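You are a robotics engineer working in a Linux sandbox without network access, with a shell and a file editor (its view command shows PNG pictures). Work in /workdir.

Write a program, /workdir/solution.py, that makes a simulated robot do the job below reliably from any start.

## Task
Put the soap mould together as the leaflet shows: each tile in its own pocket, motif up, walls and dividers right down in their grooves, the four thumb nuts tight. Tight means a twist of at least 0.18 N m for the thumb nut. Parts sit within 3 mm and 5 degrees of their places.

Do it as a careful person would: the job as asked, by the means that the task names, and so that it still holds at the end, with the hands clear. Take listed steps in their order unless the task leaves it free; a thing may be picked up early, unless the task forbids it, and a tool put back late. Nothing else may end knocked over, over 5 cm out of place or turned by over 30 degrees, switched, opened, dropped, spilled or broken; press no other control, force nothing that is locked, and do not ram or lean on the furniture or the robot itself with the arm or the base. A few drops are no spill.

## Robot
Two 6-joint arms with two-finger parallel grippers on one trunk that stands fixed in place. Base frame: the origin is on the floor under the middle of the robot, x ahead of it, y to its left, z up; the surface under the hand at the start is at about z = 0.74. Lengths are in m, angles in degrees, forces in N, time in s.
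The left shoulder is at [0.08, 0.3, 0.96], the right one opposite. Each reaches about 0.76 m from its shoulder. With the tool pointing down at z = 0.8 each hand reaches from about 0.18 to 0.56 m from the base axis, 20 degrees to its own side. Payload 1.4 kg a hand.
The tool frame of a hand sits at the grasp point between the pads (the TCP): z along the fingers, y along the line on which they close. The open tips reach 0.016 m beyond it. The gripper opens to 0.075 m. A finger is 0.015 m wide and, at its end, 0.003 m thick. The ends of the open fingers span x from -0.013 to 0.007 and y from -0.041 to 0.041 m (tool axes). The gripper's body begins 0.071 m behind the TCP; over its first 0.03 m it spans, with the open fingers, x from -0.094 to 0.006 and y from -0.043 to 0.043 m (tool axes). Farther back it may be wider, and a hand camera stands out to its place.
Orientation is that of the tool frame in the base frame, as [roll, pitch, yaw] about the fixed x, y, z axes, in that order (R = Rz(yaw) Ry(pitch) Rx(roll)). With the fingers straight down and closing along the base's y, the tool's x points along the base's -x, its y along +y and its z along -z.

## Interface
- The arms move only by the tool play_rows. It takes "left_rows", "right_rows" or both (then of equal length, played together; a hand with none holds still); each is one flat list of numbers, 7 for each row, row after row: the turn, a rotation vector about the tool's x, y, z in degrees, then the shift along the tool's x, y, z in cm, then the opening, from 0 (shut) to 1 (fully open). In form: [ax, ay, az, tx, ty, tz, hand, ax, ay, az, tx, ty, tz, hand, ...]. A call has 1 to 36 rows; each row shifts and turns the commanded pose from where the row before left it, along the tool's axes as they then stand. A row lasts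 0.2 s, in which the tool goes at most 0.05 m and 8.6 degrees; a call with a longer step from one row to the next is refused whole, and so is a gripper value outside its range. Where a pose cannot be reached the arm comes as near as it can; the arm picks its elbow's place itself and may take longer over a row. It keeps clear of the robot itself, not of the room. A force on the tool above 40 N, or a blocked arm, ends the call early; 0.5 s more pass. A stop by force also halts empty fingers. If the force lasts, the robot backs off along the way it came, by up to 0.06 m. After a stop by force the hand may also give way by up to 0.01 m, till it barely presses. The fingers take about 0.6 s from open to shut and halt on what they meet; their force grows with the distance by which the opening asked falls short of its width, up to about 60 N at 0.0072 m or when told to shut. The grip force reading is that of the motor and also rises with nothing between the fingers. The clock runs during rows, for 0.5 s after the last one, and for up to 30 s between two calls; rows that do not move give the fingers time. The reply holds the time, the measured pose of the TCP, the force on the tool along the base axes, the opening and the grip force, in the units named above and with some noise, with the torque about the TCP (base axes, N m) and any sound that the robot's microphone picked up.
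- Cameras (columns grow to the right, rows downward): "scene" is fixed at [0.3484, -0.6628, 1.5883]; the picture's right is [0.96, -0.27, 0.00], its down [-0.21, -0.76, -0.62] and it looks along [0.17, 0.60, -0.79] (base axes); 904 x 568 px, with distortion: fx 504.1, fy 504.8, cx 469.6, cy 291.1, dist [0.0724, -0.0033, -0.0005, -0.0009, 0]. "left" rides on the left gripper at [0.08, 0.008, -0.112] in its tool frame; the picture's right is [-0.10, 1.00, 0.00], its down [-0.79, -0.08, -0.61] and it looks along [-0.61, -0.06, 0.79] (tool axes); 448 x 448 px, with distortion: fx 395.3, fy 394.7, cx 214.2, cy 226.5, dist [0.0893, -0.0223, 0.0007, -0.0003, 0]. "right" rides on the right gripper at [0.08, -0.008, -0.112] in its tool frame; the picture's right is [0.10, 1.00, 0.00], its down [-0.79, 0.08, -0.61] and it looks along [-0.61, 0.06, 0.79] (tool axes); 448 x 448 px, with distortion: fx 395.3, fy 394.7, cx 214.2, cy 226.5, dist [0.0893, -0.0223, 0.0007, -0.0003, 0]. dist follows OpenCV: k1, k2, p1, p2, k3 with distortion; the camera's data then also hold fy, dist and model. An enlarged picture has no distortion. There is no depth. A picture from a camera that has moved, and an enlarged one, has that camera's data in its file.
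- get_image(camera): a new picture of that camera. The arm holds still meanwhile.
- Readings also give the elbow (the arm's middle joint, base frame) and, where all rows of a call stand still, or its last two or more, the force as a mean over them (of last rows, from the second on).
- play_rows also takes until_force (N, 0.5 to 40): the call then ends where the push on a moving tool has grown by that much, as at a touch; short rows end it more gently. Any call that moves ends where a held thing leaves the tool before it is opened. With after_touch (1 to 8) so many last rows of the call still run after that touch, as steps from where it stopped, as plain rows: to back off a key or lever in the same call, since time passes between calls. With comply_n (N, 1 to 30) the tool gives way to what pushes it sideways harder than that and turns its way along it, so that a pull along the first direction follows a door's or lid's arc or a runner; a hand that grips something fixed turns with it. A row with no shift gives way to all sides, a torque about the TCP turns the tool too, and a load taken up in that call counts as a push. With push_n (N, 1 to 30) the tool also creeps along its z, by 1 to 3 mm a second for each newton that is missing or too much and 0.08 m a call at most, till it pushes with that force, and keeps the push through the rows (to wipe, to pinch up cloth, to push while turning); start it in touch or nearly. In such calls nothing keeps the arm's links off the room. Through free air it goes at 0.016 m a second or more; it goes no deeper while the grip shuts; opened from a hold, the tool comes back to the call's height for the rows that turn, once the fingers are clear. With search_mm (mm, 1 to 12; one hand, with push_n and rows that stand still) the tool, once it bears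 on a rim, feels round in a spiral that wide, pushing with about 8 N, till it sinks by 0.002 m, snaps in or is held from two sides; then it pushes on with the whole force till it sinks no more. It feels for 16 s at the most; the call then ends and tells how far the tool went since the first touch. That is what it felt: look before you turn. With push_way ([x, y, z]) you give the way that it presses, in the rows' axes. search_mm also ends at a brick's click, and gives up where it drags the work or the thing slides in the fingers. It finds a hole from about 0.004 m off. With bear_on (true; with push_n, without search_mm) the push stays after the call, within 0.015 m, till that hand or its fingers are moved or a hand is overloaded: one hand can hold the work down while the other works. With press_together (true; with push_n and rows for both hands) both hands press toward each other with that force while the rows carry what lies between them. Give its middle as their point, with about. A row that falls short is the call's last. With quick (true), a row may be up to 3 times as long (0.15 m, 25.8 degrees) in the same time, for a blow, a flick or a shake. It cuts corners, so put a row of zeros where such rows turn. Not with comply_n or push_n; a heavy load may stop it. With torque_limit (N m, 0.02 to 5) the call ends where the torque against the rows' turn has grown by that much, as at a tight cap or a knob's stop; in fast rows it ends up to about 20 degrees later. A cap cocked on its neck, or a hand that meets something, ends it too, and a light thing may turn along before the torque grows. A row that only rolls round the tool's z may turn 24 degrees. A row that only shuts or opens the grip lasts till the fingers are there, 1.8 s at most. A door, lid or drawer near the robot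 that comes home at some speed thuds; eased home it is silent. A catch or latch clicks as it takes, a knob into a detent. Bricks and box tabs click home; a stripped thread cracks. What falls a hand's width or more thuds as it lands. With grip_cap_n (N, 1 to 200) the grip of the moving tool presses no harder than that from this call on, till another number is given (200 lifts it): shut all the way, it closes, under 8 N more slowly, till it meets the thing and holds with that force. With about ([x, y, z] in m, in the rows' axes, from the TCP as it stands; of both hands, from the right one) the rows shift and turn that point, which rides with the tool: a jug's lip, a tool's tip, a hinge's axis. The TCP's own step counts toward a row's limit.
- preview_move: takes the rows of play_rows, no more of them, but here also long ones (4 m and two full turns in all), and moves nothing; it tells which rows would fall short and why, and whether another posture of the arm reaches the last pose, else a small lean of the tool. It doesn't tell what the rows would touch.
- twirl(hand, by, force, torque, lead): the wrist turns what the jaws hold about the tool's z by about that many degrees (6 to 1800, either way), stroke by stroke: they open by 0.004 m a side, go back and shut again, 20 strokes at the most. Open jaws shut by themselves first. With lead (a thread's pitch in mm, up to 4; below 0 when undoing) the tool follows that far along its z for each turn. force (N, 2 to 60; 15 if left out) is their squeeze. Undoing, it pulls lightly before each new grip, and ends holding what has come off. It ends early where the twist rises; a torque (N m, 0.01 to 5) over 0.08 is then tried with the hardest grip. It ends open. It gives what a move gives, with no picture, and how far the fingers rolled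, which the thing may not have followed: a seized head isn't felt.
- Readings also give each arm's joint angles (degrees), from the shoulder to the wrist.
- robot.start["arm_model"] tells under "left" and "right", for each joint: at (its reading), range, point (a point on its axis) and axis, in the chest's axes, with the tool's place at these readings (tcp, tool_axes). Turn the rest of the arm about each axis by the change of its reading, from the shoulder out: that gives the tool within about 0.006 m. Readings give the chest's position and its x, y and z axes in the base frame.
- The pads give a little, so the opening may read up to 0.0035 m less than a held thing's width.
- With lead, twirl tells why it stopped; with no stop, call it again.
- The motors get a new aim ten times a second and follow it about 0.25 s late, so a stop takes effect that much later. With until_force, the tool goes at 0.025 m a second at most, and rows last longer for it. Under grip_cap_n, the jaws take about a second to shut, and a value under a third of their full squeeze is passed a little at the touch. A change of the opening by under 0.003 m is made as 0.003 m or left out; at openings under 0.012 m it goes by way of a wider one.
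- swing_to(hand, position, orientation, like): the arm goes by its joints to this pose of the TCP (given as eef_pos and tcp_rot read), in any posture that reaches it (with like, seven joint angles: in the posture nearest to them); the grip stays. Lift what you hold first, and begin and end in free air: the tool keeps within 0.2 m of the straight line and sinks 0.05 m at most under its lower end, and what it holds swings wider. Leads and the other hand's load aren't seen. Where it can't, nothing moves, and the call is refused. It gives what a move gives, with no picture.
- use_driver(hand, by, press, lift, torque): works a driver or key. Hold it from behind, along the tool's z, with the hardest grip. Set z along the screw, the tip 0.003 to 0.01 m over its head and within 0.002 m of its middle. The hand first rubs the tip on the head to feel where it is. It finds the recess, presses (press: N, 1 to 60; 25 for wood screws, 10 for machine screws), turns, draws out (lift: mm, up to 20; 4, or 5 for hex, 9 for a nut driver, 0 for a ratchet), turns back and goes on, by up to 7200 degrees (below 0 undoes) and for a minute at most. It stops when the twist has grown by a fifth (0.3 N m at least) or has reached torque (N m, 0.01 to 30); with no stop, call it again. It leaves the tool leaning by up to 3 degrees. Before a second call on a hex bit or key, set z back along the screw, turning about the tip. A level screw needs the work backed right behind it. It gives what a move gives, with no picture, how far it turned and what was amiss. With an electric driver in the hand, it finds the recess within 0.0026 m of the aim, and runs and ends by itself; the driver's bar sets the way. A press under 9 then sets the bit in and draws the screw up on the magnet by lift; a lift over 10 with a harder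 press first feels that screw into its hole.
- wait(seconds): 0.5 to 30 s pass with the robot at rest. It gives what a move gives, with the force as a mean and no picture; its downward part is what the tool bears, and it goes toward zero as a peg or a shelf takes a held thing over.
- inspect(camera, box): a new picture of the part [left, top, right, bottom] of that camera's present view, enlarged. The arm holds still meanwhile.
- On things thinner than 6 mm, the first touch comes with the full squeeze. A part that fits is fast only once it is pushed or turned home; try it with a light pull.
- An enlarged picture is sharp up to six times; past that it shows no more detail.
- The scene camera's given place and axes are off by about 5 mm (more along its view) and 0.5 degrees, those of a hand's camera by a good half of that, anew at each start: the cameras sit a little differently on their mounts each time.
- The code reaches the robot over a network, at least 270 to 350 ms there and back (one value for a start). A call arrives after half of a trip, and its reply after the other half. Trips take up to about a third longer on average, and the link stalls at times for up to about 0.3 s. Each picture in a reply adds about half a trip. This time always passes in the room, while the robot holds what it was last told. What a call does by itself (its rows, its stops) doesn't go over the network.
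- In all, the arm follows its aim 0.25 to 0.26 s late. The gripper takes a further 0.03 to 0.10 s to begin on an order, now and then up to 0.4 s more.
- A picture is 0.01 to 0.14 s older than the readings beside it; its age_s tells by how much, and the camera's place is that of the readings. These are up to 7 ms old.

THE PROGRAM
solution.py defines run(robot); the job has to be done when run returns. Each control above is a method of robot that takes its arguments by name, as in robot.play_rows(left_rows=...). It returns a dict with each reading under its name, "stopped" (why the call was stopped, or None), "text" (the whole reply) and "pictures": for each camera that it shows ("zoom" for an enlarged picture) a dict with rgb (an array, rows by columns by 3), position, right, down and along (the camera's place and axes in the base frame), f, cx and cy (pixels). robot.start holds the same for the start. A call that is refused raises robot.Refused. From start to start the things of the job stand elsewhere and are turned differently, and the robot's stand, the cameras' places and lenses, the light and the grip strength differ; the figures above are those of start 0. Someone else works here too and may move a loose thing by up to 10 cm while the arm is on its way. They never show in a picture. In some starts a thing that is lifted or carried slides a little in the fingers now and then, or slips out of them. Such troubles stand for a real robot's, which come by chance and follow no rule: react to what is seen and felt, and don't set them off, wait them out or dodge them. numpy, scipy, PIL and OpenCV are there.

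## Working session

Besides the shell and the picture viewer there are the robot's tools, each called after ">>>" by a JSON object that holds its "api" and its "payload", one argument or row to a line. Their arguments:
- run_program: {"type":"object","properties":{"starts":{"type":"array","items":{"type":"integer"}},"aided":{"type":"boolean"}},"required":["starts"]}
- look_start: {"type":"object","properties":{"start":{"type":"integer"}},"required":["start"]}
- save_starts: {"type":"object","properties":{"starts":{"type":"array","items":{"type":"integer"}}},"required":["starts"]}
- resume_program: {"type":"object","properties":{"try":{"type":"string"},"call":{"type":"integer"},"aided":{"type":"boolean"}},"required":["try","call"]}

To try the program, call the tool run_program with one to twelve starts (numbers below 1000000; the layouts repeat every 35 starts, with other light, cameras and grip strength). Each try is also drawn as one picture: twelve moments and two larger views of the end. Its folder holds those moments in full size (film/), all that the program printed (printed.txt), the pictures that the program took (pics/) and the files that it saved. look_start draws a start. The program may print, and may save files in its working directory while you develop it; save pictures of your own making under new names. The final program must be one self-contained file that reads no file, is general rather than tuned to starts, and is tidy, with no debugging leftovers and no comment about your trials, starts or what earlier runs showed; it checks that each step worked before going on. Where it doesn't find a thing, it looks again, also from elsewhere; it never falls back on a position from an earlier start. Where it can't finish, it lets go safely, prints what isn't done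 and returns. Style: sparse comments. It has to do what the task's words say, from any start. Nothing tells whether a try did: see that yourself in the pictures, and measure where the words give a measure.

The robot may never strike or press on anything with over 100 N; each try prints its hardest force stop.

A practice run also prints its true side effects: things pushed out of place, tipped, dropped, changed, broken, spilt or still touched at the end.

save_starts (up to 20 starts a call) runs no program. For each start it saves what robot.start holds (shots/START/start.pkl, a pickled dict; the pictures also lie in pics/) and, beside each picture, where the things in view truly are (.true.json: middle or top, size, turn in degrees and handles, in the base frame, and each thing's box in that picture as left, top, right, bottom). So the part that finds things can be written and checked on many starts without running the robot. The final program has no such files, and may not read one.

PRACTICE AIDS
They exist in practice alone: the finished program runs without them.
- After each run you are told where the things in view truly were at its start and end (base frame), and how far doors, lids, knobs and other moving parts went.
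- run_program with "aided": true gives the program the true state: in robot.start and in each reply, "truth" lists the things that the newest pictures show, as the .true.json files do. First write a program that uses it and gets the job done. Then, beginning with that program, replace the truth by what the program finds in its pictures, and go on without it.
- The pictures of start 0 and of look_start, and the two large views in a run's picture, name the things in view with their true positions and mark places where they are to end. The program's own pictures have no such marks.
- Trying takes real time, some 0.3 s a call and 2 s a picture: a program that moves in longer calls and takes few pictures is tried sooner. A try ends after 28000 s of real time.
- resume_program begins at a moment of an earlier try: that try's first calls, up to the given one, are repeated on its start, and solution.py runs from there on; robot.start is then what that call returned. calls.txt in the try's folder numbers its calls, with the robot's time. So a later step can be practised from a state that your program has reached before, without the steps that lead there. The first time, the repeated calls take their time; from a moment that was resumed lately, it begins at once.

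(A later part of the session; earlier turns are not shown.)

```bash
cd /workdir && cat src/10_shapes.py src/50_find.py
```

```text
# ---------------------------------------------------------------- the parts' shapes (given in mm)

class Shape:
    """Boxes for hiding and collisions, and points along the edges for finding the part in pictures."""

    def __init__(self, size, boxes):
        self.size = np.array(size) * MM
        self.boxes = np.array(boxes, float).reshape(-1, 3, 2) * MM
        self.hull = np.c_[self.boxes[:, :, 0].min(0), self.boxes[:, :, 1].max(0)][None]
        self.points = np.zeros((0, 18))
        self.rods = []

    def add(self, p, tangent, n1, n2, w1, w2, weight, margin, step=0.5):
        rank = (np.arange(len(p)) - len(p) // 2) * 0.618034 % 1
        columns = (p * MM, tangent, n1, n2, w1 * MM, w2 * MM, weight, np.c_[margin] * MM, rank[:, None], step * MM)
        rows = np.hstack([np.broadcast_to(c, (len(p), np.shape(c)[-1] if np.ndim(c) else 1)) for c in columns])
        self.points = np.vstack([self.points, rows])

    def edge(self, a, b, n1, n2, w1, w2, weight=1.0):
        a, b = np.array(a, float), np.array(b, float)
        length = np.linalg.norm(b - a)
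        step = 0.5 if length < 60 else 1.0
        s = np.arange(step / 2, length, step)
        self.add(a + s[:, None] * unit(b - a), unit(b - a), n1, n2, w1, w2, weight, np.minimum(s, length - s), step)

    def prism(self, outline, low, high, axes=np.eye(3), hollow=False, lower=0.6):
        """The outline runs anticlockwise round a solid; a hollow is cut down from a face at height high."""
        outline = np.array(outline, float)[::-1 if hollow else 1]
        sides = np.roll(outline, -1, 0) - outline
        lengths = np.linalg.norm(sides, axis=1)
        normals = unit(np.c_[sides[:, 1], -sides[:, 0], 0 * lengths]) @ axes
        width, up = np.ptp(outline, axis=0).min(), axes[2]
        for i, a in enumerate(outline):
            b = a + sides[i]
            at = lambda c, h: np.r_[c, h] @ axes
            self.edge(at(a, high), at(b, high), up, normals[i], width, high - low)
            self.edge(at(a, low), at(b, low), up if hollow else -up, normals[i], width, high - low, lower)
            if np.cross(normals[i - 1], normals[i]) @ np.cross(axes[0], axes[1]) > 0:
                self.edge(at(a, low), at(a, high), normals[i - 1], normals[i], lengths[i - 1], lengths[i], 0.8)
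        return self

    def ring(self, x, y, z, radius, side=0, weight=1.0, face=UP):
        a = np.arange(0, 2 * np.pi, 0.4 / radius)
        out = np.c_[np.cos(a), np.sin(a), 0 * a]
        self.add((x, y, z) + radius * out, np.cross(UP, out), face, out * side if side else face, 99, 99, weight, 99 + a, 0.4)
        return self

    def rod(self, x, y, radius, low, high):
        self.rods.append(np.array([x, y, radius, low, high]) * MM)
        return self

    def samples(self, eye):
        rows = [self.points]
        for x, y, radius, low, high in self.rods:
            z = np.arange(low, high, 0.5 * MM)
            away = np.array([x, y, 0]) - eye * (1, 1, 0)
            for side in unit(np.cross(UP, away)) * [[1], [-1]]:
                row = np.tile(np.r_[(x, y, 0) + radius * side, UP, side, side, 1, 1, 0.7, 1, 0, 0.5 * MM], (len(z), 1))
                row[:, 2], row[:, 16] = z, np.arange(len(z)) * 0.618034 % 1
                rows.append(row)
        return np.vstack(rows)


def rectangle(width, depth, x=0.0, y=0.0):
    return [(x + i * width / 2, y + j * depth / 2) for i, j in ((-1, -1), (1, -1), (1, 1), (-1, 1))]


def notched(length, low, high, notches):
    """A rectangle's outline with notches (middle, width, depth) in its upper side, and the rectangles that fill it."""
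    outline, fill, right = [(-length / 2, low), (length / 2, low), (length / 2, high)], [], length / 2
    for middle, width, depth in sorted(notches, reverse=True):
        a, b = middle + width / 2, middle - width / 2
        outline += [(a, high), (a, high - depth), (b, high - depth), (b, high)]
        fill += [(a, right, low, high), (b, a, low, high - depth)]
        right = b
    return outline + [(-length / 2, high)], fill + [(-length / 2, right, low, high)]


def block(x, y, z):
    return Shape((x, y, z), [(-x / 2, x / 2, -y / 2, y / 2, 0, z)]).prism(rectangle(x, y), 0, z)


def wall(length, thickness, grooves):
    outline, fill = notched(length, -thickness / 2, thickness / 2, grooves)
    return Shape((length, thickness, 50), [f + (0, 50) for f in fill]).prism(outline, 0, 50)


def divider(length, slots, from_above):
    outline, fill = notched(length, 0 if from_above else -50, 50 if from_above else 0, [(s, 6.4, 25) for s in slots])
    boxes = [(a, b, -2.5, 2.5) + ((c, d) if from_above else (-d, -c)) for a, b, c, d in fill]
    axes = np.array([[1, 0, 0], [0, 0, 1 if from_above else -1], [0, 1, 0]], float)
    return Shape((length, 5, 50), boxes).prism(outline, -2.5, 2.5, axes, lower=1.0)


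FEET, PLATE, POCKET_DEPTH, STUD_TOP = 3.6, 20, 5.4, 91
RACK_SLOTS = (-0.04, 0, 0.04)
STUDS = [(x, y) for y in (83.5, -83.5) for x in (-104, 104)]
POCKETS = {'pink': (-57, 38.5), 'yellow': (0, 38.5), 'teal': (57, 38.5),
           'purple': (-57, -38.5), 'orange': (0, -38.5), 'blue': (57, -38.5)}


def base_shape():
    floor = PLATE - POCKET_DEPTH
    boxes = [(-130, 130, -100, 100, 0, floor)]
    boxes += [(a, b, -100, 100, floor, PLATE) for a, b in ((-130, -82.8), (-31.2, -25.8), (25.8, 31.2), (82.8, 130))]
    boxes += [(-130, 130, a, b, floor, PLATE) for a, b in ((-100, -74.3), (-2.7, 2.7), (74.3, 100))]
    boxes += [(x - 2.5, x + 2.5, y - 2.5, y + 2.5, PLATE, STUD_TOP - 1) for x, y in STUDS]
    shape = Shape((260, 200, PLATE), boxes).prism(rectangle(260, 200), FEET, PLATE, lower=0.6)
    for x, y in POCKETS.values():
        shape.prism(rectangle(51.6, 71.6, x, y), floor, PLATE, hollow=True, lower=0.3)
    for x, y in STUDS:
        shape.rod(x, y, 2.9, PLATE + 2, STUD_TOP - 1.5).ring(x, y, STUD_TOP, 2.0, weight=0.4)
    for a, b in (((-45, -100), (-45, -93.8)), ((-45, -93.8), (45, -93.8)), ((45, -93.8), (45, -100))):
        shape.edge((*a, PLATE), (*b, PLATE), UP, UP, 99, 99)
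    return shape


def rack_shape():
    outline, fill = notched(110, 0, 20, [(y / MM, 6.4, 14) for y in RACK_SLOTS])
    axes = np.array([[0, 1, 0], [0, 0, 1], [1, 0, 0]], float)
    return Shape((120, 110, 20), [(-60, 60) + f for f in fill]).prism(outline, -60, 60, axes, lower=1.0)


def nut_shape():
    discs = [(-r * c, r * c, -r * s, r * s, low, high) for r, low, high in ((12.1, 5.5, 15), (7, 0, 5.5))
             for c, s in ((0.97, 0.24), (0.83, 0.56), (0.56, 0.83), (0.24, 0.97))]
    shape = Shape((24, 24, 15), discs).ring(0, 0, 15, 11.8, side=1).ring(0, 0, 15, 3.25, weight=1.5)
    shape.ring(0, 0, 5.5, 12.1, side=1, weight=0.6, face=-UP).ring(0, 0, 0, 7, side=1, weight=0.5, face=-UP)
    return shape.rod(0, 0, 12.2, 6, 14).rod(0, 0, 7.1, 0.5, 5)


def open_fingers_shape():
    """The outline of the open fingers as a hand's camera sees it, in the tool's frame."""
    outline = np.array([(6.4, 14.6, -29.6), (6.4, 11.4, -21.6), (6.4, 7.8, -13.6), (6.4, 6.2, -5.6), (6.4, 4.8, 2.4),
                        (6.4, 3.4, 10.4), (6.4, 2.7, 14.4), (6.4, 0, 14.4), (0.4, 0, 14.7), (-4.6, 0, 14.5),
                        (-8.6, 0, 10.2), (-13.6, 0, 4.9), (-21.6, 0, -5.6), (-31.6, 0, -21.8)]) + (0, 37.5, 0)
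    shape, facing = Shape((0, 0, 0), [0] * 6), np.array([0.6, 0, -0.8])
    for points in (outline, outline * (1, -1, 1)):
            shape.edge(a, b, facing, facing, 99, 99)
    shape.points[:, 15] = 1
    return shape


SHAPES = {
    'fingers': open_fingers_shape(),
    'base': base_shape(),
    'tile': block(70, 50, 14),
    'long wall': wall(244, 18, [(-89, 13.2, 5), (-28.5, 6.2, 4), (28.5, 6.2, 4), (89, 13.2, 5)])
    .ring(-104, 0, 50, 3.5).ring(104, 0, 50, 3.5),
    'end wall': wall(157, 12, [(0, 6.2, 4)]),
    'long divider': divider(172, (-28.5, 28.5), True),
    'cross divider': divider(155, (0,), False),
    'bar': block(196, 34, 10).ring(-83.5, 0, 10, 4.1).ring(83.5, 0, 10, 4.1),
    'nut': nut_shape(),
    'rack': rack_shape(),
    'deck': Shape((0, 0, 0), [(-200, 176, -465, 465, 50, 126), (-20, 120, 235, 365, 126, 330), (-20, 120, -365, -235, 126, 330)]),
    'upper arm': Shape((0, 0, 0), [(-30, 70, -55, 55, -50, 310)]),
    'forearm': Shape((0, 0, 0), [(-85, 75, -60, 60, 215, 340), (-85, 10, -50, 50, 340, 550)]),
    'wrist': Shape((0, 0, 0), [(-85, 5, -50, 50, 470, 625), (-145, -85, -36, 36, 545, 620)]),
    'hand': Shape((0, 0, 0), [(-86, -2, -42, 42, -210, -100), (-97, 8, -55, 55, -100, -55), (0, 100, -22, 22, -142, -106)]),
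    'finger': Shape((0, 0, 0), [(-13, 8, 0, 5, 7, 17), (-23, 8, 0, 7, -3, 7), (-35, 8, 0, 9, -13, -3), (-46, 8, 0, 13, -23, -13),
                                (-67, 8, 0, 20, -37, -23), (-97, 8, 0, 28, -55, -37)]),
}


class Thing(Node):
    def __init__(self, kind, T, name=None, parent=None):
        super().__init__(T, parent)
        self.kind, self.name, self.shape, self.tint = kind, name or kind, SHAPES[kind], 0


DECK = Thing('deck', shift(z=TABLE))


def blocked(eye, points, boxes):
    """Which of the sight lines from the eye to the points pass through a box."""
    way = points - eye
    way = np.where(abs(way) < 1e-9, 1e-9, way)
    t = (boxes[None] - eye[None, None, :, None]) / way[:, None, :, None]
    enter = np.minimum(t[..., 0], t[..., 1]).max(2)
    leave = np.maximum(t[..., 0], t[..., 1]).min(2)
    return ((enter < leave) & (enter < 1) & (leave > 0)).any(1)


# ---------------------------------------------------------------- finding things anywhere on the table

# Logarithms of red and of blue over green.
WOOD, DARK_WOOD, WHITE = [(0.11, -0.22)], [(0.32, -0.3)], [(0, -0.02)]
COLOURS = {'base': WOOD, 'long wall': WOOD, 'end wall': WOOD, 'long divider': WHITE, 'cross divider': WHITE,
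           'bar': DARK_WOOD, 'rack': DARK_WOOD, 'nut': [(0.24, -0.76)], 'stripe': [(0.75, 0)],
           'tile': [(0.21, 0.07), (0.2, 0.39), (-0.34, 0.25), (-0.74, 0.02), (0.03, -0.45), (0.37, -0.53)]}
HUES = {'pink': -15, 'orange': 29, 'yellow': 56, 'teal': 179, 'blue': 208, 'purple': 265}


def likeness(rgb, kind):
    """How well pixels match the colour of a kind of thing, paler or deeper as the light may make it."""
    tone, palest, match = np.log(rgb + np.float32(8)), np.interp(rgb.max(-1), (200, 255), (0.75, 0.45)), 0
    chroma = tone[..., ::2] - tone[..., 1:2]
    for wanted in np.array(COLOURS[kind], np.float32):
        depth = np.clip(chroma @ wanted / (wanted @ wanted), palest, 1.5)
        miss = ((chroma - depth[..., None] * wanted) ** 2).sum(-1) / (0.2 if kind == 'nut' else 0.1) ** 2
        match = np.maximum(match, 1 / (1 + miss) ** 2)
    return np.where(rgb.min(-1) > 225, np.maximum(match, 0.4), match) * (rgb.max(-1) > 35)


def straight_edges(view):
    finder = cv2.createLineSegmentDetector(cv2.LSD_REFINE_STD)
    found = [finder.detect(cv2.sqrt(view.rgb[..., c] * np.float32(255)).astype(np.uint8))[0] for c in (0, 1)]
    ends = np.vstack([np.zeros((0, 1, 4))] + [f for f in found if f is not None]).reshape(-1, 2, 2)
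    return ends[view.inside(ends.mean(1)) & (np.linalg.norm(ends[:, 0] - ends[:, 1], axis=1) > 12)]


class Rest:
    """A way in which a part can lie, by the turn that takes it there and its height over the table."""

    def __init__(self, kind, angles=(0, 0, 0), height=0.0):
        R, size = turn(np.array(angles) * DEG), SHAPES[kind].size
        self.size = abs(R) @ size
        self.top = TABLE + height + self.size[2]
        self.T = pose(R, (0, 0, self.top - self.size[2] / 2) - R[:, 2] * size[2] / 2)
        a, b = self.size[:2]
        if kind == 'nut':
            self.outline = np.array([(a / 2 * np.cos(k), b / 2 * np.sin(k)) for k in np.arange(21) * np.pi / 10])
        else:
            ring = rectangle(a, b)
            self.outline = np.vstack([np.linspace(p, q, int(np.hypot(*np.subtract(p, q)) ** 0.5 * 30) + 2)[:-1]
                                      for p, q in zip(ring, ring[1:] + ring[:1])] + ring[:1])
        self.face = self.outline[::2] * (0.94 if kind == 'base' else 0.65)

    def guesses(self, view, kind):
        """Places (x, y, yaw) that would explain something in the picture."""
        if kind == 'nut':
            _, _, stats, middles = cv2.connectedComponentsWithStats((likeness(cv2.blur(view.rgb, (3, 3)), kind) > 0.3) * view.free)
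            spots = view.on_plane(middles[1:][stats[1:, 4] > 20], self.top - 0.002)
            return (np.c_[spots, 0 * spots[:, 0]][:, None] + grid((-0.004, 0.004), (-0.004, 0.004), (0, 0), step=0.002)).reshape(-1, 3)
        if view.lines is None:
            view.lines = straight_edges(view)
        ends = view.on_plane(view.lines.reshape(-1, 2), self.top).reshape(-1, 2, 2)
        ends = np.vstack([ends, ends[:, ::-1]])
        length, along = np.linalg.norm(ends[:, 1] - ends[:, 0], axis=1), unit(ends[:, 1] - ends[:, 0])
        rows = []
        for (a, b), extra in ((self.size[:2], 0), (self.size[1::-1], np.pi / 2)):
            k = (length > 0.2 * a) & (length < a + 0.008) & (a > 0.03)
            for side in (1, -1):
                middle = ends[k, 0] + along[k] * a / 2 + side * along[k, ::-1] * (-1, 1) * b / 2
                rows.append(np.c_[middle, np.arctan2(along[k, 1], along[k, 0]) + extra])
        return np.vstack(rows)

    def rate(self, view, places, kind):
        """How much of the top's outline and colour the picture shows at each place, and the share of it that is in view."""
        def pixels(points):
            z = places[:, :1] + 1j * places[:, 1:2] + np.exp(1j * places[:, 2:]) * (points @ (1, 1j))
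            uv = view.project(np.stack([z.real, z.imag, 0 * z.real + self.top], -1))
            return uv, np.moveaxis(np.clip(np.round(uv), 0, view.size - 1).astype(int), -1, 0)
        uv, (u, v) = pixels(self.outline)
        seen, way = view.inside(uv[:, :-1]), np.diff(uv, axis=1)
        layer = np.round(np.arctan2(way[..., 0], -way[..., 1]) / np.pi * DIRECTIONS).astype(int) % DIRECTIONS
        edge = (view.edge_maps(2.0)[layer, v[:, :-1] + 1, u[:, :-1] + 1] * seen).mean(1) / 50
        uv, (u, v) = pixels(self.face)
        seen_face = view.inside(uv)
        colour = (likeness(view.rgb[v, u], kind) * seen_face).sum(1) / np.maximum(seen_face.sum(1), 1)
        return edge * colour, seen.mean(1)


def candidates(views, kind, rests, count):
    """The likeliest poses of a thing."""
    found = []
    for rest in rests:
        places = [np.zeros((0, 3))]
        for view in views:
            guesses = rest.guesses(view, kind)
            guesses = guesses[(guesses[:, 0] > 0.17) & (np.hypot(guesses[:, 0] - 0.06, abs(guesses[:, 1]) - 0.3) < 0.88)]
            if len(guesses):
                value, share = rest.rate(view, guesses, kind)
                places.append(guesses[np.argsort(-value / (share + 0.3))[:60]])
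        places = np.vstack(places)
        if len(places):
            value, share = np.sum([rest.rate(view, places, kind) for view in views], 0)
            found += zip(value / (share + 0.7), places, [rest] * len(places))
    best = []
    for value, place, rest in sorted(found, key=lambda f: -f[0]):
        if value < 0.08 or len(best) == count:
            break
        if not any(rest is r and np.hypot(*(place - p)[:2]) < 0.008 and abs(wrap(place[2] - p[2], np.pi)) < 0.1 for p, r in best):
            best.append((place, rest))
    return [flat(*place[:2], 0, place[2]) @ rest.T for place, rest in best]


def sliding(thing, mm, degrees):
    """A prior for a thing that may have slid and turned; one that lies on others may also have tilted."""
    loose = 0.0 if grounded(thing) else 0.6
    s = spread((mm, mm, loose * mm), (loose * degrees, loose * degrees, degrees))
    return (np.kron(np.eye(2), thing.world[:3, :3].T) * s)[:, s > 0]


def grounded(thing):
    F = stance(thing)[0]
    return abs(F[2, 3] - TABLE) < 0.003 and F[2, 2] > 0.997


def overlap(a, b):
    middle = a.shape.hull[0].mean(1)
    inner = middle + (PART_POINTS[a.kind][:, :3] - middle) * np.maximum(1 - 0.008 / a.shape.size, 0)
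    return gap(a.world, b.world)[0] < 0.3 and box_distance(apply(inverse(b.world) @ a.world, inner), b.shape.boxes).min() < 0.001


def possible(thing, others):
    """Whether a thing could lie like that: on the table or on another, but neither in it nor right over its like."""
    if any(overlap(thing, t) or t.kind == thing.kind and abs(planar(t.world)[0] - planar(thing.world)[0]) < 0.015 for t in others):
        return False
    return grounded(thing) or clearance(raised(thing.world, -0.005), PART_POINTS[thing.kind], others, table=False) < 0


def surface(thing):
    """A ring of points on whichever face is uppermost."""
    W, size, k = thing.world, thing.shape.size, np.arange(24) * np.pi / 12
    axis = abs(W[2, :3]).argmax()
    ring = np.roll(np.c_[np.full(24, 0.5 * np.sign(W[2, axis])), 0.35 * np.cos(k), 0.35 * np.sin(k)], axis, 1)
    return apply(W, ring * size + UP * size[2] / 2) + UP * 0.0005


def showing(view, points, things):
    uv = view.project(points)
    return uv[view.inside(uv) & in_sight(view.camera.world[:3, 3], points, [*things, *view.screens])]


def colours_at(views, points, things):
    pixels = [view.rgb[tuple(np.round(showing(view, points, things)).astype(int).T[::-1])] for view in views]
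    return np.vstack([np.zeros((0, 3))] + pixels)


def shade(views, points, kind, things=()):
    """How well the points match a kind's colour where the views show them."""
    return np.r_[0, likeness(colours_at(views, points, things), kind)].mean()


def tint(views, tile, things):
    """A complex number whose angle is the tile's hue. The sides count too, since glare may wash out the top."""
    size = tile.shape.size
    faces = [grid(*[(side * (size[a] / 2 + 0.0005),) * 2 if a == axis else (-0.3 * size[a], 0.3 * size[a]) for a in range(3)], step=0.007)
             for axis in range(3) for side in (1, -1)]
    rgb = colours_at(views, apply(tile.world, np.vstack(faces) + UP * size[2] / 2), [tile, *things])
    return (rgb @ np.exp(2j * np.pi / 3 * np.arange(3)) * np.where(rgb.max(1) < 245, 1, 0.1)).sum()


def best_views(views, thing, count=4):
    points = surface(thing)
    worth = [len(showing(v, points, [])) * v.f[0] / np.linalg.norm(v.camera.world[:3, 3] - points.mean(0)) for v in views]
    return [views[i] for i in np.argsort(worth)[::-1][:count] if worth[i] > 0]


def examine(views, thing, prior, others, riders=(), closely=True):
    """Fits a thing to the views that show it best, each of which may be a little off, and tells how well they bear it out."""
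    views = best_views(views, thing)
    cameras = {view.camera: view.doubt for view in views}
    fit = Fit(views, [thing, *riders], {thing: prior, **cameras}, others, spacing=4)
    fit.search([thing, *cameras] if len(views) == 1 else [thing], count=800)
    for camera in cameras if closely else ():
        fit.search([camera], count=300)
    support, points = fit.refine((4.0, 3.0, 2.0, 1.5)).support()
    for camera in cameras:
        camera.T = fit.start[camera]
    return support * points / (points + 3)


def shift_along(views, thing, others):
    """Moves a long part along itself to where its ends and notches match best."""
    start, steps, scores = thing.T, np.arange(-5, 5)[:, None], {}
    for middle in np.arange(-100, 101, 10) if thing.shape.size[0] > 0.15 > thing.shape.size[1] else ():
        thing.T = start @ shift(middle * MM)
        edges = [Edges(view, [thing], others, 4) for view in views]
        values = sum(e.locate({thing: np.eye(6, 1) * MM}).score(steps, 2.0) for e in edges if len(e.owner)) + 0 * steps[:, 0]
        scores.update(zip(middle + steps[:, 0], values))
    best = max(scores, key=lambda d: scores[d] * (1.05 if abs(d) < 5 else 1), default=0)
    thing.T = start @ shift(best * MM * (abs(best) >= 5))
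    return abs(best) >= 5


def flipped(thing, axis):
    return thing.T @ about(UP * thing.shape.size[2] / 2, np.eye(3)[axis] * np.pi)


def orient(views, thing, prior, others, axis, riders=()):
    """Like examine, but also tries the thing the other way round."""
    options = []
    for T in (thing.T, flipped(thing, axis)):
        thing.T = T
        value = examine(views, thing, prior, others, riders)
        stripe = apply(thing.world, grid((-0.04, 0.04), (-0.098, -0.096), (0.0201, 0.0201), step=0.004))
        options.append((value + (shade(views, stripe, 'stripe', others) if thing.kind == 'base' else 0), value, thing.T))
    _, value, thing.T = max(options, key=lambda option: option[0])
    return value


def find_base(views, base, riders, known):
    """Moves the base to its likeliest place, and tells how well the views bear that out."""
    options = []
    for T in candidates(views, 'base', [Rest('base')], 6):
        base.T = T
        options.append((examine(views, base, on_table(3, 2), known, riders, False), base.T))
    value, base.T = max(options, key=lambda option: option[0], default=(0, base.T))
    return orient(views, base, on_table(1.5, 1), known, 2, riders) if value > 0.4 else 0


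def find_rack(views, rack, dividers, known):
    """Finds the rack by the dividers that stand in it, and tells whether it did."""
    options = []
    for T in candidates(views, 'cross divider', [Rest(d.kind, height=0.006) for d in dividers[:2]], 6):
        for y in RACK_SLOTS:
            rack.T = T @ shift(y=-y, z=-0.006)
            if not any(overlap(rack, t) for t in known):
                options.append((examine(views, rack, on_table((6, 2), 1.5), known, dividers, False), rack.T))
    value, rack.T = max(options, key=lambda option: option[0], default=(0, rack.T))
    options = []
    for order in np.array([np.roll([d.T for d in dividers], k, 0) for k in range(3)]):
        for divider, T in zip(dividers, order):
            divider.T = T
        options.append((examine(views, rack, on_table((6, 2), 1), known, dividers), rack.T, order))
    value, rack.T, order = max(options, key=lambda option: option[0])
    for divider, T in zip(dividers, order):
        divider.T = T
    return value > 0.66


def detect(views, wanted, known, fallen=False):
    """Moves the wanted things to where the views show them, and gives those that they do show."""
    found, before = [], {t: t.T for t in wanted}
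    for kind in dict.fromkeys(t.kind for t in wanted):
        group, options, rests = [t for t in wanted if t.kind == kind], [], [Rest(kind)]
        if fallen and kind != 'rack':
            rests += [Rest(kind, angles, height) for angles in ((0, 0, 0), (90, 0, 0)) for height in (0, 0.012, 0.025)][1:]
        for T in candidates(views, kind, rests, len(group) * (8 if fallen else 3) + 3):
            trial = Thing(kind, T)
            if not any(overlap(trial, t) for t in known + found):
                value = examine(views, trial, sliding(trial, 3 + fallen, 2 + fallen), known + found, closely=False)
                if shade(best_views(views, trial), surface(trial), kind, known + found) > 0.25:
                    options.append((value + 0.05 * grounded(trial), trial))
        for value, trial in sorted(options, key=lambda option: -option[0]):
            if value > 0.5 and group and possible(trial, known + found):
                found.append(min(group, key=lambda t: gap(t.T, trial.T)[0]))
                group.remove(found[-1])
                found[-1].T = trial.T
    for thing in list(found):
        others, prior = [t for t in known + found if t is not thing], sliding(thing, 1.5, 1)
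        shift_along(best_views(views, thing), thing, others)
        axis = 2 if 'wall' in thing.kind else 0 if fallen and ('divider' in thing.kind or thing.kind == 'nut') else None
        value = examine(views, thing, prior, others) if axis is None else orient(views, thing, prior, others, axis)
        if value < (0.56 if thing.kind == 'nut' else 0.66) or not possible(thing, others):
            found.remove(thing)
            thing.T = before[thing]
        elif 'wall' in thing.kind and not upright(thing) and thing.T[:3, 0] @ before[thing][:3, 0] < 0:
            thing.T = flipped(thing, 1)
    return found
```

```bash
cd /workdir && cat dev/sum.py; cat dev/lg.sh; for s in 30 0; do python dev/sum.py 031 $s 3500; done
```

```text
import sys,re,glob
# one-line digests of runs: python dev/sum.py 031 [start]
for f in sorted(glob.glob(f'/workdir/runs/{sys.argv[1]}_start{sys.argv[2] if len(sys.argv)>2 else "*"}/printed.txt')):
    out=[]; n=0; last=None; rep=0
    def add(s):
        if out and out[-1][0]==s.split('@')[0]: out[-1][1]+=1
        else: out.append([s.split('@')[0],1,s])
    for l in open(f):
        m=re.match(r'\[(\d+) (\d+)s\] (.*)',l)
        if not m:
            if l.startswith(('Traceback','Not done','The mould')) or 'Error' in l: add(l.strip()[:70])
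            continue
        c,t,r=m.groups()
        if r.startswith('> place'): w=r.split(); add(''.join(x[0] for x in w[4:-1])+w[2][0].upper()+'#%d'%len(out)); out[-1][2]=out[-1][2].split('#')[0]; out[-1].append(0)
        elif r.strip().startswith('misfit') and out and len(out[-1])>3: out[-1][3]+=1
        elif r.startswith('> ') and r.split()[1] in('put_down','hand_over','slide','drag_base','tighten','search','lose'): add(r.split()[1].replace('put_down','PUT').replace('tighten','T')+(' '+re.sub(r'\(.*','',r[7:]) if 'lose' in r else '')+'@'+c)
        elif r.startswith('!!'): add('!'+r[6:60]+'@'+c)
        elif r.startswith('STOPPED'): add('q' if 'torque' in r else 'STOP '+r.split(':')[1][:28]+'@'+c)
        elif r.startswith('END'): add(r+' '+t+'s')
    print(f.split('/')[-2],' '.join(o[2]+(str(o[3]) if len(o)>3 else '')+(f'x{o[1]}' if o[1]>1 else '') for o in out)[:int(sys.argv[3]) if len(sys.argv)>3 else 1300],'\n')
#!/bin/bash
# lg.sh run start from to [grep -v pattern]
awk -v a=$3 -v b=$4 '{n=substr($1,2)+0} /^\[/&&n>=a&&n<=b' /workdir/runs/$1_start$2/printed.txt | grep -v "${5:-zzzz}" | sed 's/  */ /g; s/\[ /[/g; s/-0\. /0 /g; s/0\. /0 /g' | cut -c1-${W:-170}
031_start30 search@33 PUT@93x2 oR6 pR12 !place the pink does not go home@171 pR14 tR5 bR4 PUT@274 pR7 !place the purple does not sit right@307 search@308 slide@315 lose purple@321x2 !slide the purple is not where it was@321 search@322 slide@328 lose purple@334 !slide the purple is not where it was@334 search@335 pL8 !place the purple does not go home@370 pL5 PUT@401 STOP  the held thing left the too@414 !pick the yellow slipped out of the fingers@414 lose yellow@414 search@416 yR9 lwL5 lwL7 ewL0 STOP  the held thing left the too@523 !place the end wall slipped out of the fingers@523 lose end wall@523 search@523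 ewL5 ewL4 ldL0 lose base@604 !place the base is not where it should be@604 search@605 lose nut@612 ldL0 lose base@624 !place the base is not where it should be@624 search@625 ldL0 lose base@637 !place the base is not where it should be@637 search@638 lose nut@645x2 PUT@659x3 lose long divider@701 !pick the long divider is not where it was@701 search@702 hand_over@708 ldR1 lose base@740 !place the base is not where it should be@740 search@741 lose nut@748 ldR0 lose base@759 !place the base is not where it should be@759 search@760 ldR6 PUT@801 lose nut@808 !put_down the nut is not where it was@808 search@809 PUT@830 cdL5 cdL5 bR4 slide@925 bR7 nL4 T@998 q nR5 T@1073 nL4 T@1154 q nR4 T@1224 q The mould is put together. END 19 done; MB 277 cpu 209 3435s 

031_start0 search@33 drag_base@66 yR4 !place the right arm cannot reach there@98 PUT@99 yR4 oR6 pR7 !place the right arm cannot reach there@172 PUT@173 pR5 !place the right arm cannot reach there@199 PUT@201 pR6 !place the right arm cannot reach there@230 PUT@231 pR4 !place the right arm cannot reach there@254 PUT@256 pR7 !place the right arm cannot reach there@285 PUT@286 pR4 !place the right arm cannot reach there@310 PUT@311 pR5 !place the right arm cannot reach there@336 pR0 !place the right arm cannot reach there@337 pR0 !place the right arm cannot reach there@338 PUT@338 pR3 !place the right arm cannot reach there@359 pR6 tR5 pR6 bR4 lwL7 lwL4 ewL5 ewL5 ldL3 lose base@601 !place the base is not where it should be@601 search@602 ldL5 cdL4 lose base@658 !place the base is not where it should be@658 search@659 cdL2 lose base@680 !place the base is not where it should be@680 search@682 cdL4 !place the cross divider does not sit right@707 search@709 cdL5 slide@744 cdL4 lose base@784 !place the base is not where it should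 be@784 search@786 cdL5 slide@820 bR6 slide@869 bR5 nL4 T@935 !tighten the left arm cannot reach there@936 search@937 T@943 !tighten the left arm cannot reach there@943 T@943 !tighten the left arm cannot reach there@943 T@943 !tighten the left arm cannot reach there@943 T@943 !tighten the left arm cannot reach there@943 Not done: nut is not tight; nut is not in its place; nut is not in its END 15 done; MB 221 cpu 155 2056s 
```

```bash
cd /workdir && python dev/sum.py 031 8 3500; grep -n "tighten\|STOPPED" runs/031_start8/printed.txt | tail -22 | cut -c1-220
```

```text
031_start8 search@34 PUT@94x3 drag_base@139x2 PUT@172 yR6 pR5 tR4 PUT@257 bR6 PUT@295 pR4 PUT@332 oR8 lwL14 !place the long wall does not go in@423 lwL13 !place the long wall does not go in@470 lwL4 PUT@501x2 lwL7 ewL5 ewL7 ldL5 cdL9 !place the cross divider does not go home@696 cdL5 cdL5 bR0 lose base@765 !place the base is not where it should be@765 search@766 bR6 slide@798 bR4 nR4 T@864 q nL4 T@945 nR5 T@1017 q nR6 T@1107 !tighten the left arm cannot reach there@1108 T@1108 !tighten the left arm cannot reach there@1108 T@1108 !tighten the left arm cannot reach there@1108 T@1108 !tighten the left arm cannot reach there@1108 T@1108 !tighten the left arm cannot reach there@1108 T@1108 !tighten the left arm cannot reach there@1108 T@1108 !tighten the left arm cannot reach there@1108 T@1108 !tighten the left arm cannot reach there@1108 T@1108 !tighten the left arm cannot reach there@1108 T@1108 !tighten the left arm cannot reach there@1108 T@1108 !tighten the left arm cannot reach there@1108 T@1108 !tighten the left arm cannot reach there@1108 T@1108 !tighten the left arm cannot reach there@1108 T@1108 !tighten the left arm cannot reach there@1108 T@1108 !tighten the left arm cannot reach there@1108 T@1108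 !tighten the left arm cannot reach there@1108 T@1108 !tighten the left arm cannot reach there@1108 Not done: nut is not tight END 18 done; MB 280 cpu 153 2909s 

556:[1108 2906s] > tighten slot nut
557:[1108 2906s] !! in tighten the left arm cannot reach there
560:[1108 2906s] > tighten slot nut
561:[1108 2906s] !! in tighten the left arm cannot reach there
564:[1108 2906s] > tighten slot nut
565:[1108 2906s] !! in tighten the left arm cannot reach there
568:[1108 2906s] > tighten slot nut
569:[1108 2906s] !! in tighten the left arm cannot reach there
572:[1108 2906s] > tighten slot nut
573:[1108 2906s] !! in tighten the left arm cannot reach there
576:[1108 2906s] > tighten slot nut
577:[1108 2906s] !! in tighten the left arm cannot reach there
580:[1108 2906s] > tighten slot nut
581:[1108 2907s] !! in tighten the left arm cannot reach there
584:[1108 2907s] > tighten slot nut
585:[1108 2907s] !! in tighten the left arm cannot reach there
588:[1108 2907s] > tighten slot nut
589:[1108 2907s] !! in tighten the left arm cannot reach there
592:[1108 2907s] > tighten slot nut
593:[1108 2907s] !! in tighten the left arm cannot reach there
596:[1108 2907s] > tighten slot nut
597:[1108 2907s] !! in tighten the left arm cannot reach there
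```

```bash
cd /workdir && W=200 bash dev/lg.sh 031 30 985 1075 | head -60; sed -n 1000,1012p runs/031_start30/calls.txt | cut -c1-250
```

```text
[985 2199s] fit watch 0.80/941 nut 0.79/84 [0.2 -0.1 1.2 0.2 0.2 0 ]|base 0.87/136 [0.2 3.3 0 0 0 0.1] [-0.1 -0.4 0.4 0.3 0 -0.1] [0.2 0.5 -0.2 0 0 0.2]
[988 2204s] fit watch 0.79/944 nut 0.81/85 [-0.1 0 0 0.1 0.1 0 ]|base 0.87/142 [-1. 0.1 0 0 0 0.1] [-0.9 -0.1 -0.3 0 0.1 0.1] [-0.6 0.3 0.1 0 0 -0.1]
[988 2204s] misfit [1.4 -0.2 14.7 0.4 0.3 -0.3] xy 1.4 z 14.7..14.7
[991 2214s] fit watch 0.77/896 nut 0.78/83 [0.1 0 0 -0.1 -0.1 0 ]|base 0.89/139 [0 0 0 0 0 0.] [0.2 -0.2 0.1 0.1 0 0 ] [-0.1 -0.1 -0.3 0.1 0 0 ]
[991 2214s] misfit [-0.2 0.1 1. 0.1 -0.1 0.1] xy 0.2 z 1.0..1.0
[994 2225s] fit watch 0.77/899 nut 0.75/83 [0 0 0 0.1 0.1 0 ]|base 0.88/142 [-0.1 -0.1 0 0 0 0 ] [-0.1 0.1 -0.4 -0.1 0 0 ] [0 0 0 0 0 -0.]
[994 2225s] misfit [-0.1 0 -0.2 0.1 0 0.1] xy 0.1 z -0.2..-0.2
[998 2236s] fit watch 0.80/989 base 0.89/125 [0 -0.1 0 0 0 0 ] [0.2 0.1 0.9 0.1 0 0 ] [0.1 -0.1 0 0 0 0 ]
[998 2236s] misfit [0.2 -0.3 0 -2.8 -2.2 0 ] xy 0.3 z -0.0..-0.0
[998 2236s] > tighten slot nut
[1001 2243s] fit follow_nut 0.84/451 base 0.95/22 [-0.7 1.2 0 0 0 0.1] [0 0.1 0.1 -0.1 0 0 ]
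[1006 2269s] fit follow_nut 0.83/464 base 0.96/31 [0.2 -0.6 0 0 0 -0.2] [0.1 0 0.5 -0.1 -0.1 0 ]
[1010 2294s] fit follow_nut 0.84/462 base 0.97/31 [0.7 -0.8 0 0 0 -0.1] [-0.1 -0.1 -0.8 0 -0.1 0 ]
[1013 2319s] fit follow_nut 0.82/484 base 0.94/34 [-1.1 1.2 0 0 0 0 ] [0.2 0.1 0.9 -0.1 0 0 ]
[1017 2343s] fit follow_nut 0.83/467 base 0.95/32 [0.1 -0.2 0 0 0 0.1] [0 0 0.2 0 0 0 ]
[1020 2369s] fit follow_nut 0.83/468 base 0.96/31 [0.5 0.3 0 0 0 0 ] [0 0 0.1 0 0 0 ]
[1024 2391s] fit follow_nut 0.83/470 base 0.97/34 [0.4 -1.1 0 0 0 -0.2] [-0.1 -0.1 -0.3 0 0 0 ]
[1028 2414s] fit follow_nut 0.82/472 base 0.93/33 [-1. 0.2 0 0 0 0 ] [0 0 -0.4 0.2 0 0 ]
[1031 2441s] fit follow_nut 0.82/469 base 0.87/33 [0.1 0.5 0 0 0 0.1] [0.1 0 0.5 -0.1 0 0 ]
[1034 2467s] fit follow_nut 0.82/468 base 0.97/33 [0.2 -0.8 0 0 0 0 ] [-0.2 0 -1.1 0.1 0 0 ]
[1037 2489s] fit follow_nut 0.82/471 base 0.92/34 [0.1 0.6 0 0 0 0 ] [0.1 0 0.8 -0.1 0.1 0 ]
[1039 2502s] STOPPED play_rows stopped in row 5 (left hand): the torque grew by the amount asked; the commanded pose is now the measured one
[1041 2506s] > return_rack
[1041 2506s] > pick right nut(0.407,-0.182,0.740,-76) cost 0.3 lean 0 tilt 15 at 0 open 42
[1044 2511s] fit sight 0.74/62 nut 0.00/0 [0 0 0 0 0 -0.]|nut 0.74/62 [-0.8 -1.6 0 0 0 0 ] [0.3 -0.1 1.6 0 0 0 ]
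[1046 2512s] fit sight 0.78/78 nut 0.99/16 [-1.3 -0.7 0 0 0 0 ]|nut 0.72/62 [-0.8 0 0 0 0 0 ] [-0.1 -0.4 0.7 0 0 0 ]
[1048 2514s] fit sight 0.77/73 nut 0.99/10 [0.1 0.2 0 0 0 0 ]|nut 0.73/63 [-0.1 -0.1 0 0 0 0 ] [0.1 -0.1 0.4 0 0 0 ]
[1053 2518s] > place right slot nut (0.104,0.084,0.086,0)
[1057 2528s] fit watch 0.80/895 nut 0.71/86 [-0.2 1.8 -2.6 -0.1 0 0 ]|base 0.79/42 [0.7 -0.7 0 0 0 0 ] [1. 0.1 0.2 -0.1 -0.3 0 ] [-0.9 0.4 0.6 0.1 -0.1 0.1]
[1060 2532s] fit watch 0.80/865 nut 0.68/87 [0.1 -0.1 0.1 -0.1 0 0 ]|base 0.70/27 [0.2 -0.2 0 0 0 0 ] [-0.1 0.3 0.1 0.2 0 0 ] [0.1 -0.3 0.1 0 0 0 ]
[1060 2532s] misfit [1.6 -0.6 14.5 0.1 -0.2 -0.6] xy 1.6 z 14.5..14.5
[1063 2537s] fit watch 0.80/884 nut 0.68/90 [0 0.1 -0.1 0 0 0 ]|base 0.87/45 [0 0 0 0 0 -0.] [0 0 -0.3 0.1 0 0 ] [-0.1 -0.1 -0.1 0 0 0 ]
[1063 2537s] misfit [-0.4 0.4 8.4 -0.1 -0.1 -0.1] xy 0.4 z 8.4..8.4
[1066 2545s] fit watch 0.79/868 nut 0.62/85 [0 0.5 -0.1 1. 0.2 0 ]|base 0.89/39 [0.2 -0.2 0 0 0 0 ] [-0.2 0 -0.2 0 0 0 ] [0.1 -0.1 -0.1 0 0 -0.1]
[1066 2545s] misfit [-0.2 1.1 1.6 1.3 0.1 -0.1] xy 1.1 z 1.6..1.6
[1069 2555s] fit watch 0.80/868 nut 0.63/84 [0 0 -0.1 -0.1 0 0 ]|base 0.93/39 [0 -0.1 0 0 0 -0.1] [0.1 0 -0.2 0 0 0 ] [-0.1 0.1 0.1 0 0 0 ]
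[1069 2555s] misfit [-0.2 0.9 -0.4 0.3 0 0.1] xy 0.9 z -0.4..-0.4
[1073 2563s] fit watch 0.79/867 base 0.78/13 [-0.2 0.1 0 0 0 -0.1] [0.3 -0.1 0.7 -0.1 -0.1 0 ] [-0.1 0 -0.1 0 0 0.1]
[1073 2563s] misfit [-0.5 0.6 -0.1 2.2 1.4 0 ] xy 0.6 z -0.1..-0.1
[1073 2563s] > tighten slot nut
1000 1936.4 s play_rows
1001 1936.8 s get_image
1002 1939.0 s play_rows
1003 1940.1 s play_rows
1004 1946.0 s play_rows
1005 1950.0 s play_rows
1006 1950.4 s get_image
1007 1952.0 s play_rows
1008 1957.9 s play_rows
1009 1961.6 s play_rows
1010 1962.0 s get_image
1011 1968.6 s play_rows
1012 1972.0 s play_rows
```

```bash
cd /workdir && W=150 bash dev/lg.sh 031 8 372 500 'fit watch' | head -60; W=210 bash dev/lg.sh 031 8 385 402 | head
```

```text
[374 662s] > place left slot long wall (0.000,0.084,0.020,180)
[381 692s] misfit [-3.2 1. 84.2 -0.2 -0.4 0.6] xy 3.3 z 83.3..85.1
[384 698s] misfit [-3.2 0.9 84.1 -0.2 -0.4 0.6] xy 3.3 z 83.3..84.9
[387 703s] misfit [-3.2 0.9 84. -0.2 -0.4 0.6] xy 3.3 z 83.2..84.8
[390 709s] misfit [-3.2 0.9 84. -0.2 -0.3 0.6] xy 3.3 z 83.3..84.8
[393 715s] misfit [-3.2 0.9 84. -0.2 -0.4 0.6] xy 3.3 z 83.2..84.8
[396 720s] misfit [-3.3 0.9 83.9 -0.2 -0.3 0.6] xy 3.4 z 83.2..84.6
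[399 726s] misfit [-3.3 0.8 83.8 -0.2 -0.3 0.6] xy 3.4 z 83.1..84.6
[402 732s] misfit [-3.3 0.7 83.7 -0.1 -0.3 0.6] xy 3.4 z 83.1..84.3
[408 742s] misfit [-3.3 0.6 83.7 -0.1 -0.2 0.6] xy 3.4 z 83.3..84.1
[411 747s] misfit [-3.3 0.5 83.7 -0.1 -0.2 0.7] xy 3.4 z 83.3..84.2
[414 752s] misfit [-3.2 0.5 83.7 -0.1 -0.2 0.7] xy 3.3 z 83.2..84.1
[417 756s] misfit [-3.2 0.6 83.6 -0.1 -0.2 0.6] xy 3.3 z 83.2..84.0
[420 761s] misfit [-3.2 0.6 83.5 -0.1 -0.2 0.6] xy 3.3 z 83.1..84.0
[423 765s] misfit [-3.2 0.6 83.6 -0.1 -0.2 0.6] xy 3.3 z 83.1..84.0
[423 765s] !! in place the long wall does not go in
[423 765s] > recover
[426 770s] > place left slot long wall (0.000,0.084,0.020,180)
[434 797s] misfit [-0.1 -0.2 83.6 0.2 -0.1 0.1] xy 0.5 z 83.3..83.9
[437 802s] misfit [0 -0.3 83.6 0.2 -0.1 0 ] xy 0.4 z 83.3..83.9
[440 806s] misfit [0 -0.5 83.7 0.2 -0.1 0.1] xy 0.7 z 83.4..83.9
[443 811s] misfit [0.1 -0.5 83.7 0.3 -0.1 0.1] xy 0.7 z 83.5..84.0
[446 816s] misfit [0.1 -0.6 83.9 0.3 -0.1 0.1] xy 0.8 z 83.7..84.2
[449 820s] misfit [0.1 -0.7 84. 0.3 -0.1 0.1] xy 0.9 z 83.8..84.2
[452 825s] misfit [0.2 -0.7 84.1 0.3 -0.1 0.1] xy 0.9 z 83.9..84.3
[455 830s] misfit [0.2 -0.8 84.3 0.3 0 0.1] xy 1.0 z 84.2..84.5
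[458 834s] misfit [0.3 -0.9 84.4 0.4 -0.1 0.1] xy 1.1 z 84.3..84.6
[461 838s] misfit [0.4 -0.9 84.5 0.4 0 0.1] xy 1.1 z 84.4..84.7
[464 842s] misfit [0.4 -0.9 84.5 0.4 -0.1 0.1] xy 1.0 z 84.3..84.7
[467 847s] misfit [0.4 -0.9 84.6 0.4 -0.1 0.1] xy 1.0 z 84.4..84.8
[470 853s] misfit [0.5 -0.9 84.7 0.4 0 0.1] xy 1.1 z 84.6..84.9
[470 853s] !! in place the long wall does not go in
[470 853s] > recover
[473 857s] > place left slot long wall (0.000,0.084,0.020,180)
[481 876s] misfit [-0.8 0.8 80.3 0.4 0.4 0.1] xy 0.9 z 79.3..81.4
[484 884s] misfit [-1. -0.2 63.6 0 -0.2 -0.2] xy 1.1 z 63.2..63.9
[487 895s] misfit [-1.5 0.7 0.1 -0.1 0.3 -0.3] xy 1.6 z -0.4..0.7
[491 901s] misfit [-0.8 0.5 -0.1 0.2 -0.1 -0.2] xy 0.8 z -0.3..0.2
[491 901s] > bring long wall(0.221,0.168,0.740,-93) slot long wall
[491 902s] > pick left long wall(0.221,0.168,0.740,-93) cost 12.3 lean -24 tilt 15 at -3 open 44
[494 908s] fit sight 0.87/228 long wall 0.87/228 [0.7 -1.5 0 0 0 0.3] [-0.1 -0.1 -0.5 0.2 0.3 -0.2]
[496 910s] fit sight 0.86/221 long wall 0.86/221 [0 -0.1 0 0 0 0.1] [-0.2 -0.2 -0.5 0 0.1 0 ]
[387 703s] fit watch 0.76/665 long wall 0.87/96 [0 0 0 0 0 0.]|base 0.69/259 [0 0 0 0 0 0.] [0 0 0 0 0 -0.] [0 0 -0.1 0 0 0 ]
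[387 703s] misfit [-3.2 0.9 84. -0.2 -0.4 0.6] xy 3.3 z 83.2..84.8
[390 709s] fit watch 0.77/665 long wall 0.88/95 [0 0 0 0 0 0.]|base 0.71/260 [0 0 0 0 0 0.] [0 0 0 0 0 -0.] [0 -0.1 -0.1 0 0 0 ]
[390 709s] misfit [-3.2 0.9 84. -0.2 -0.3 0.6] xy 3.3 z 83.3..84.8
[393 715s] fit watch 0.76/665 long wall 0.87/96 [0 0 0 0 0 0.]|base 0.68/258 [0 0 0 0 0 0.] [0 0.1 -0.1 0 0 0 ] [0.1 0 -0.1 0 0 0 ]
[393 715s] misfit [-3.2 0.9 84. -0.2 -0.4 0.6] xy 3.3 z 83.2..84.8
[396 720s] fit watch 0.76/666 long wall 0.87/96 [0 0 0 0 0 0.]|base 0.69/260 [0 0 0 0 0 0.] [0 0 0 0 0 -0.] [0 0 -0.1 0 0 0 ]
[396 720s] misfit [-3.3 0.9 83.9 -0.2 -0.3 0.6] xy 3.4 z 83.2..84.6
[399 726s] fit watch 0.77/666 long wall 0.86/96 [0 0 0 0 0 -0.]|base 0.70/260 [0 -0.1 0 0 0 0 ] [0 -0.1 0 0 0 0 ] [-0.1 -0.1 0 0 0 0 ]
[399 726s] misfit [-3.3 0.8 83.8 -0.2 -0.3 0.6] xy 3.4 z 83.1..84.6
```

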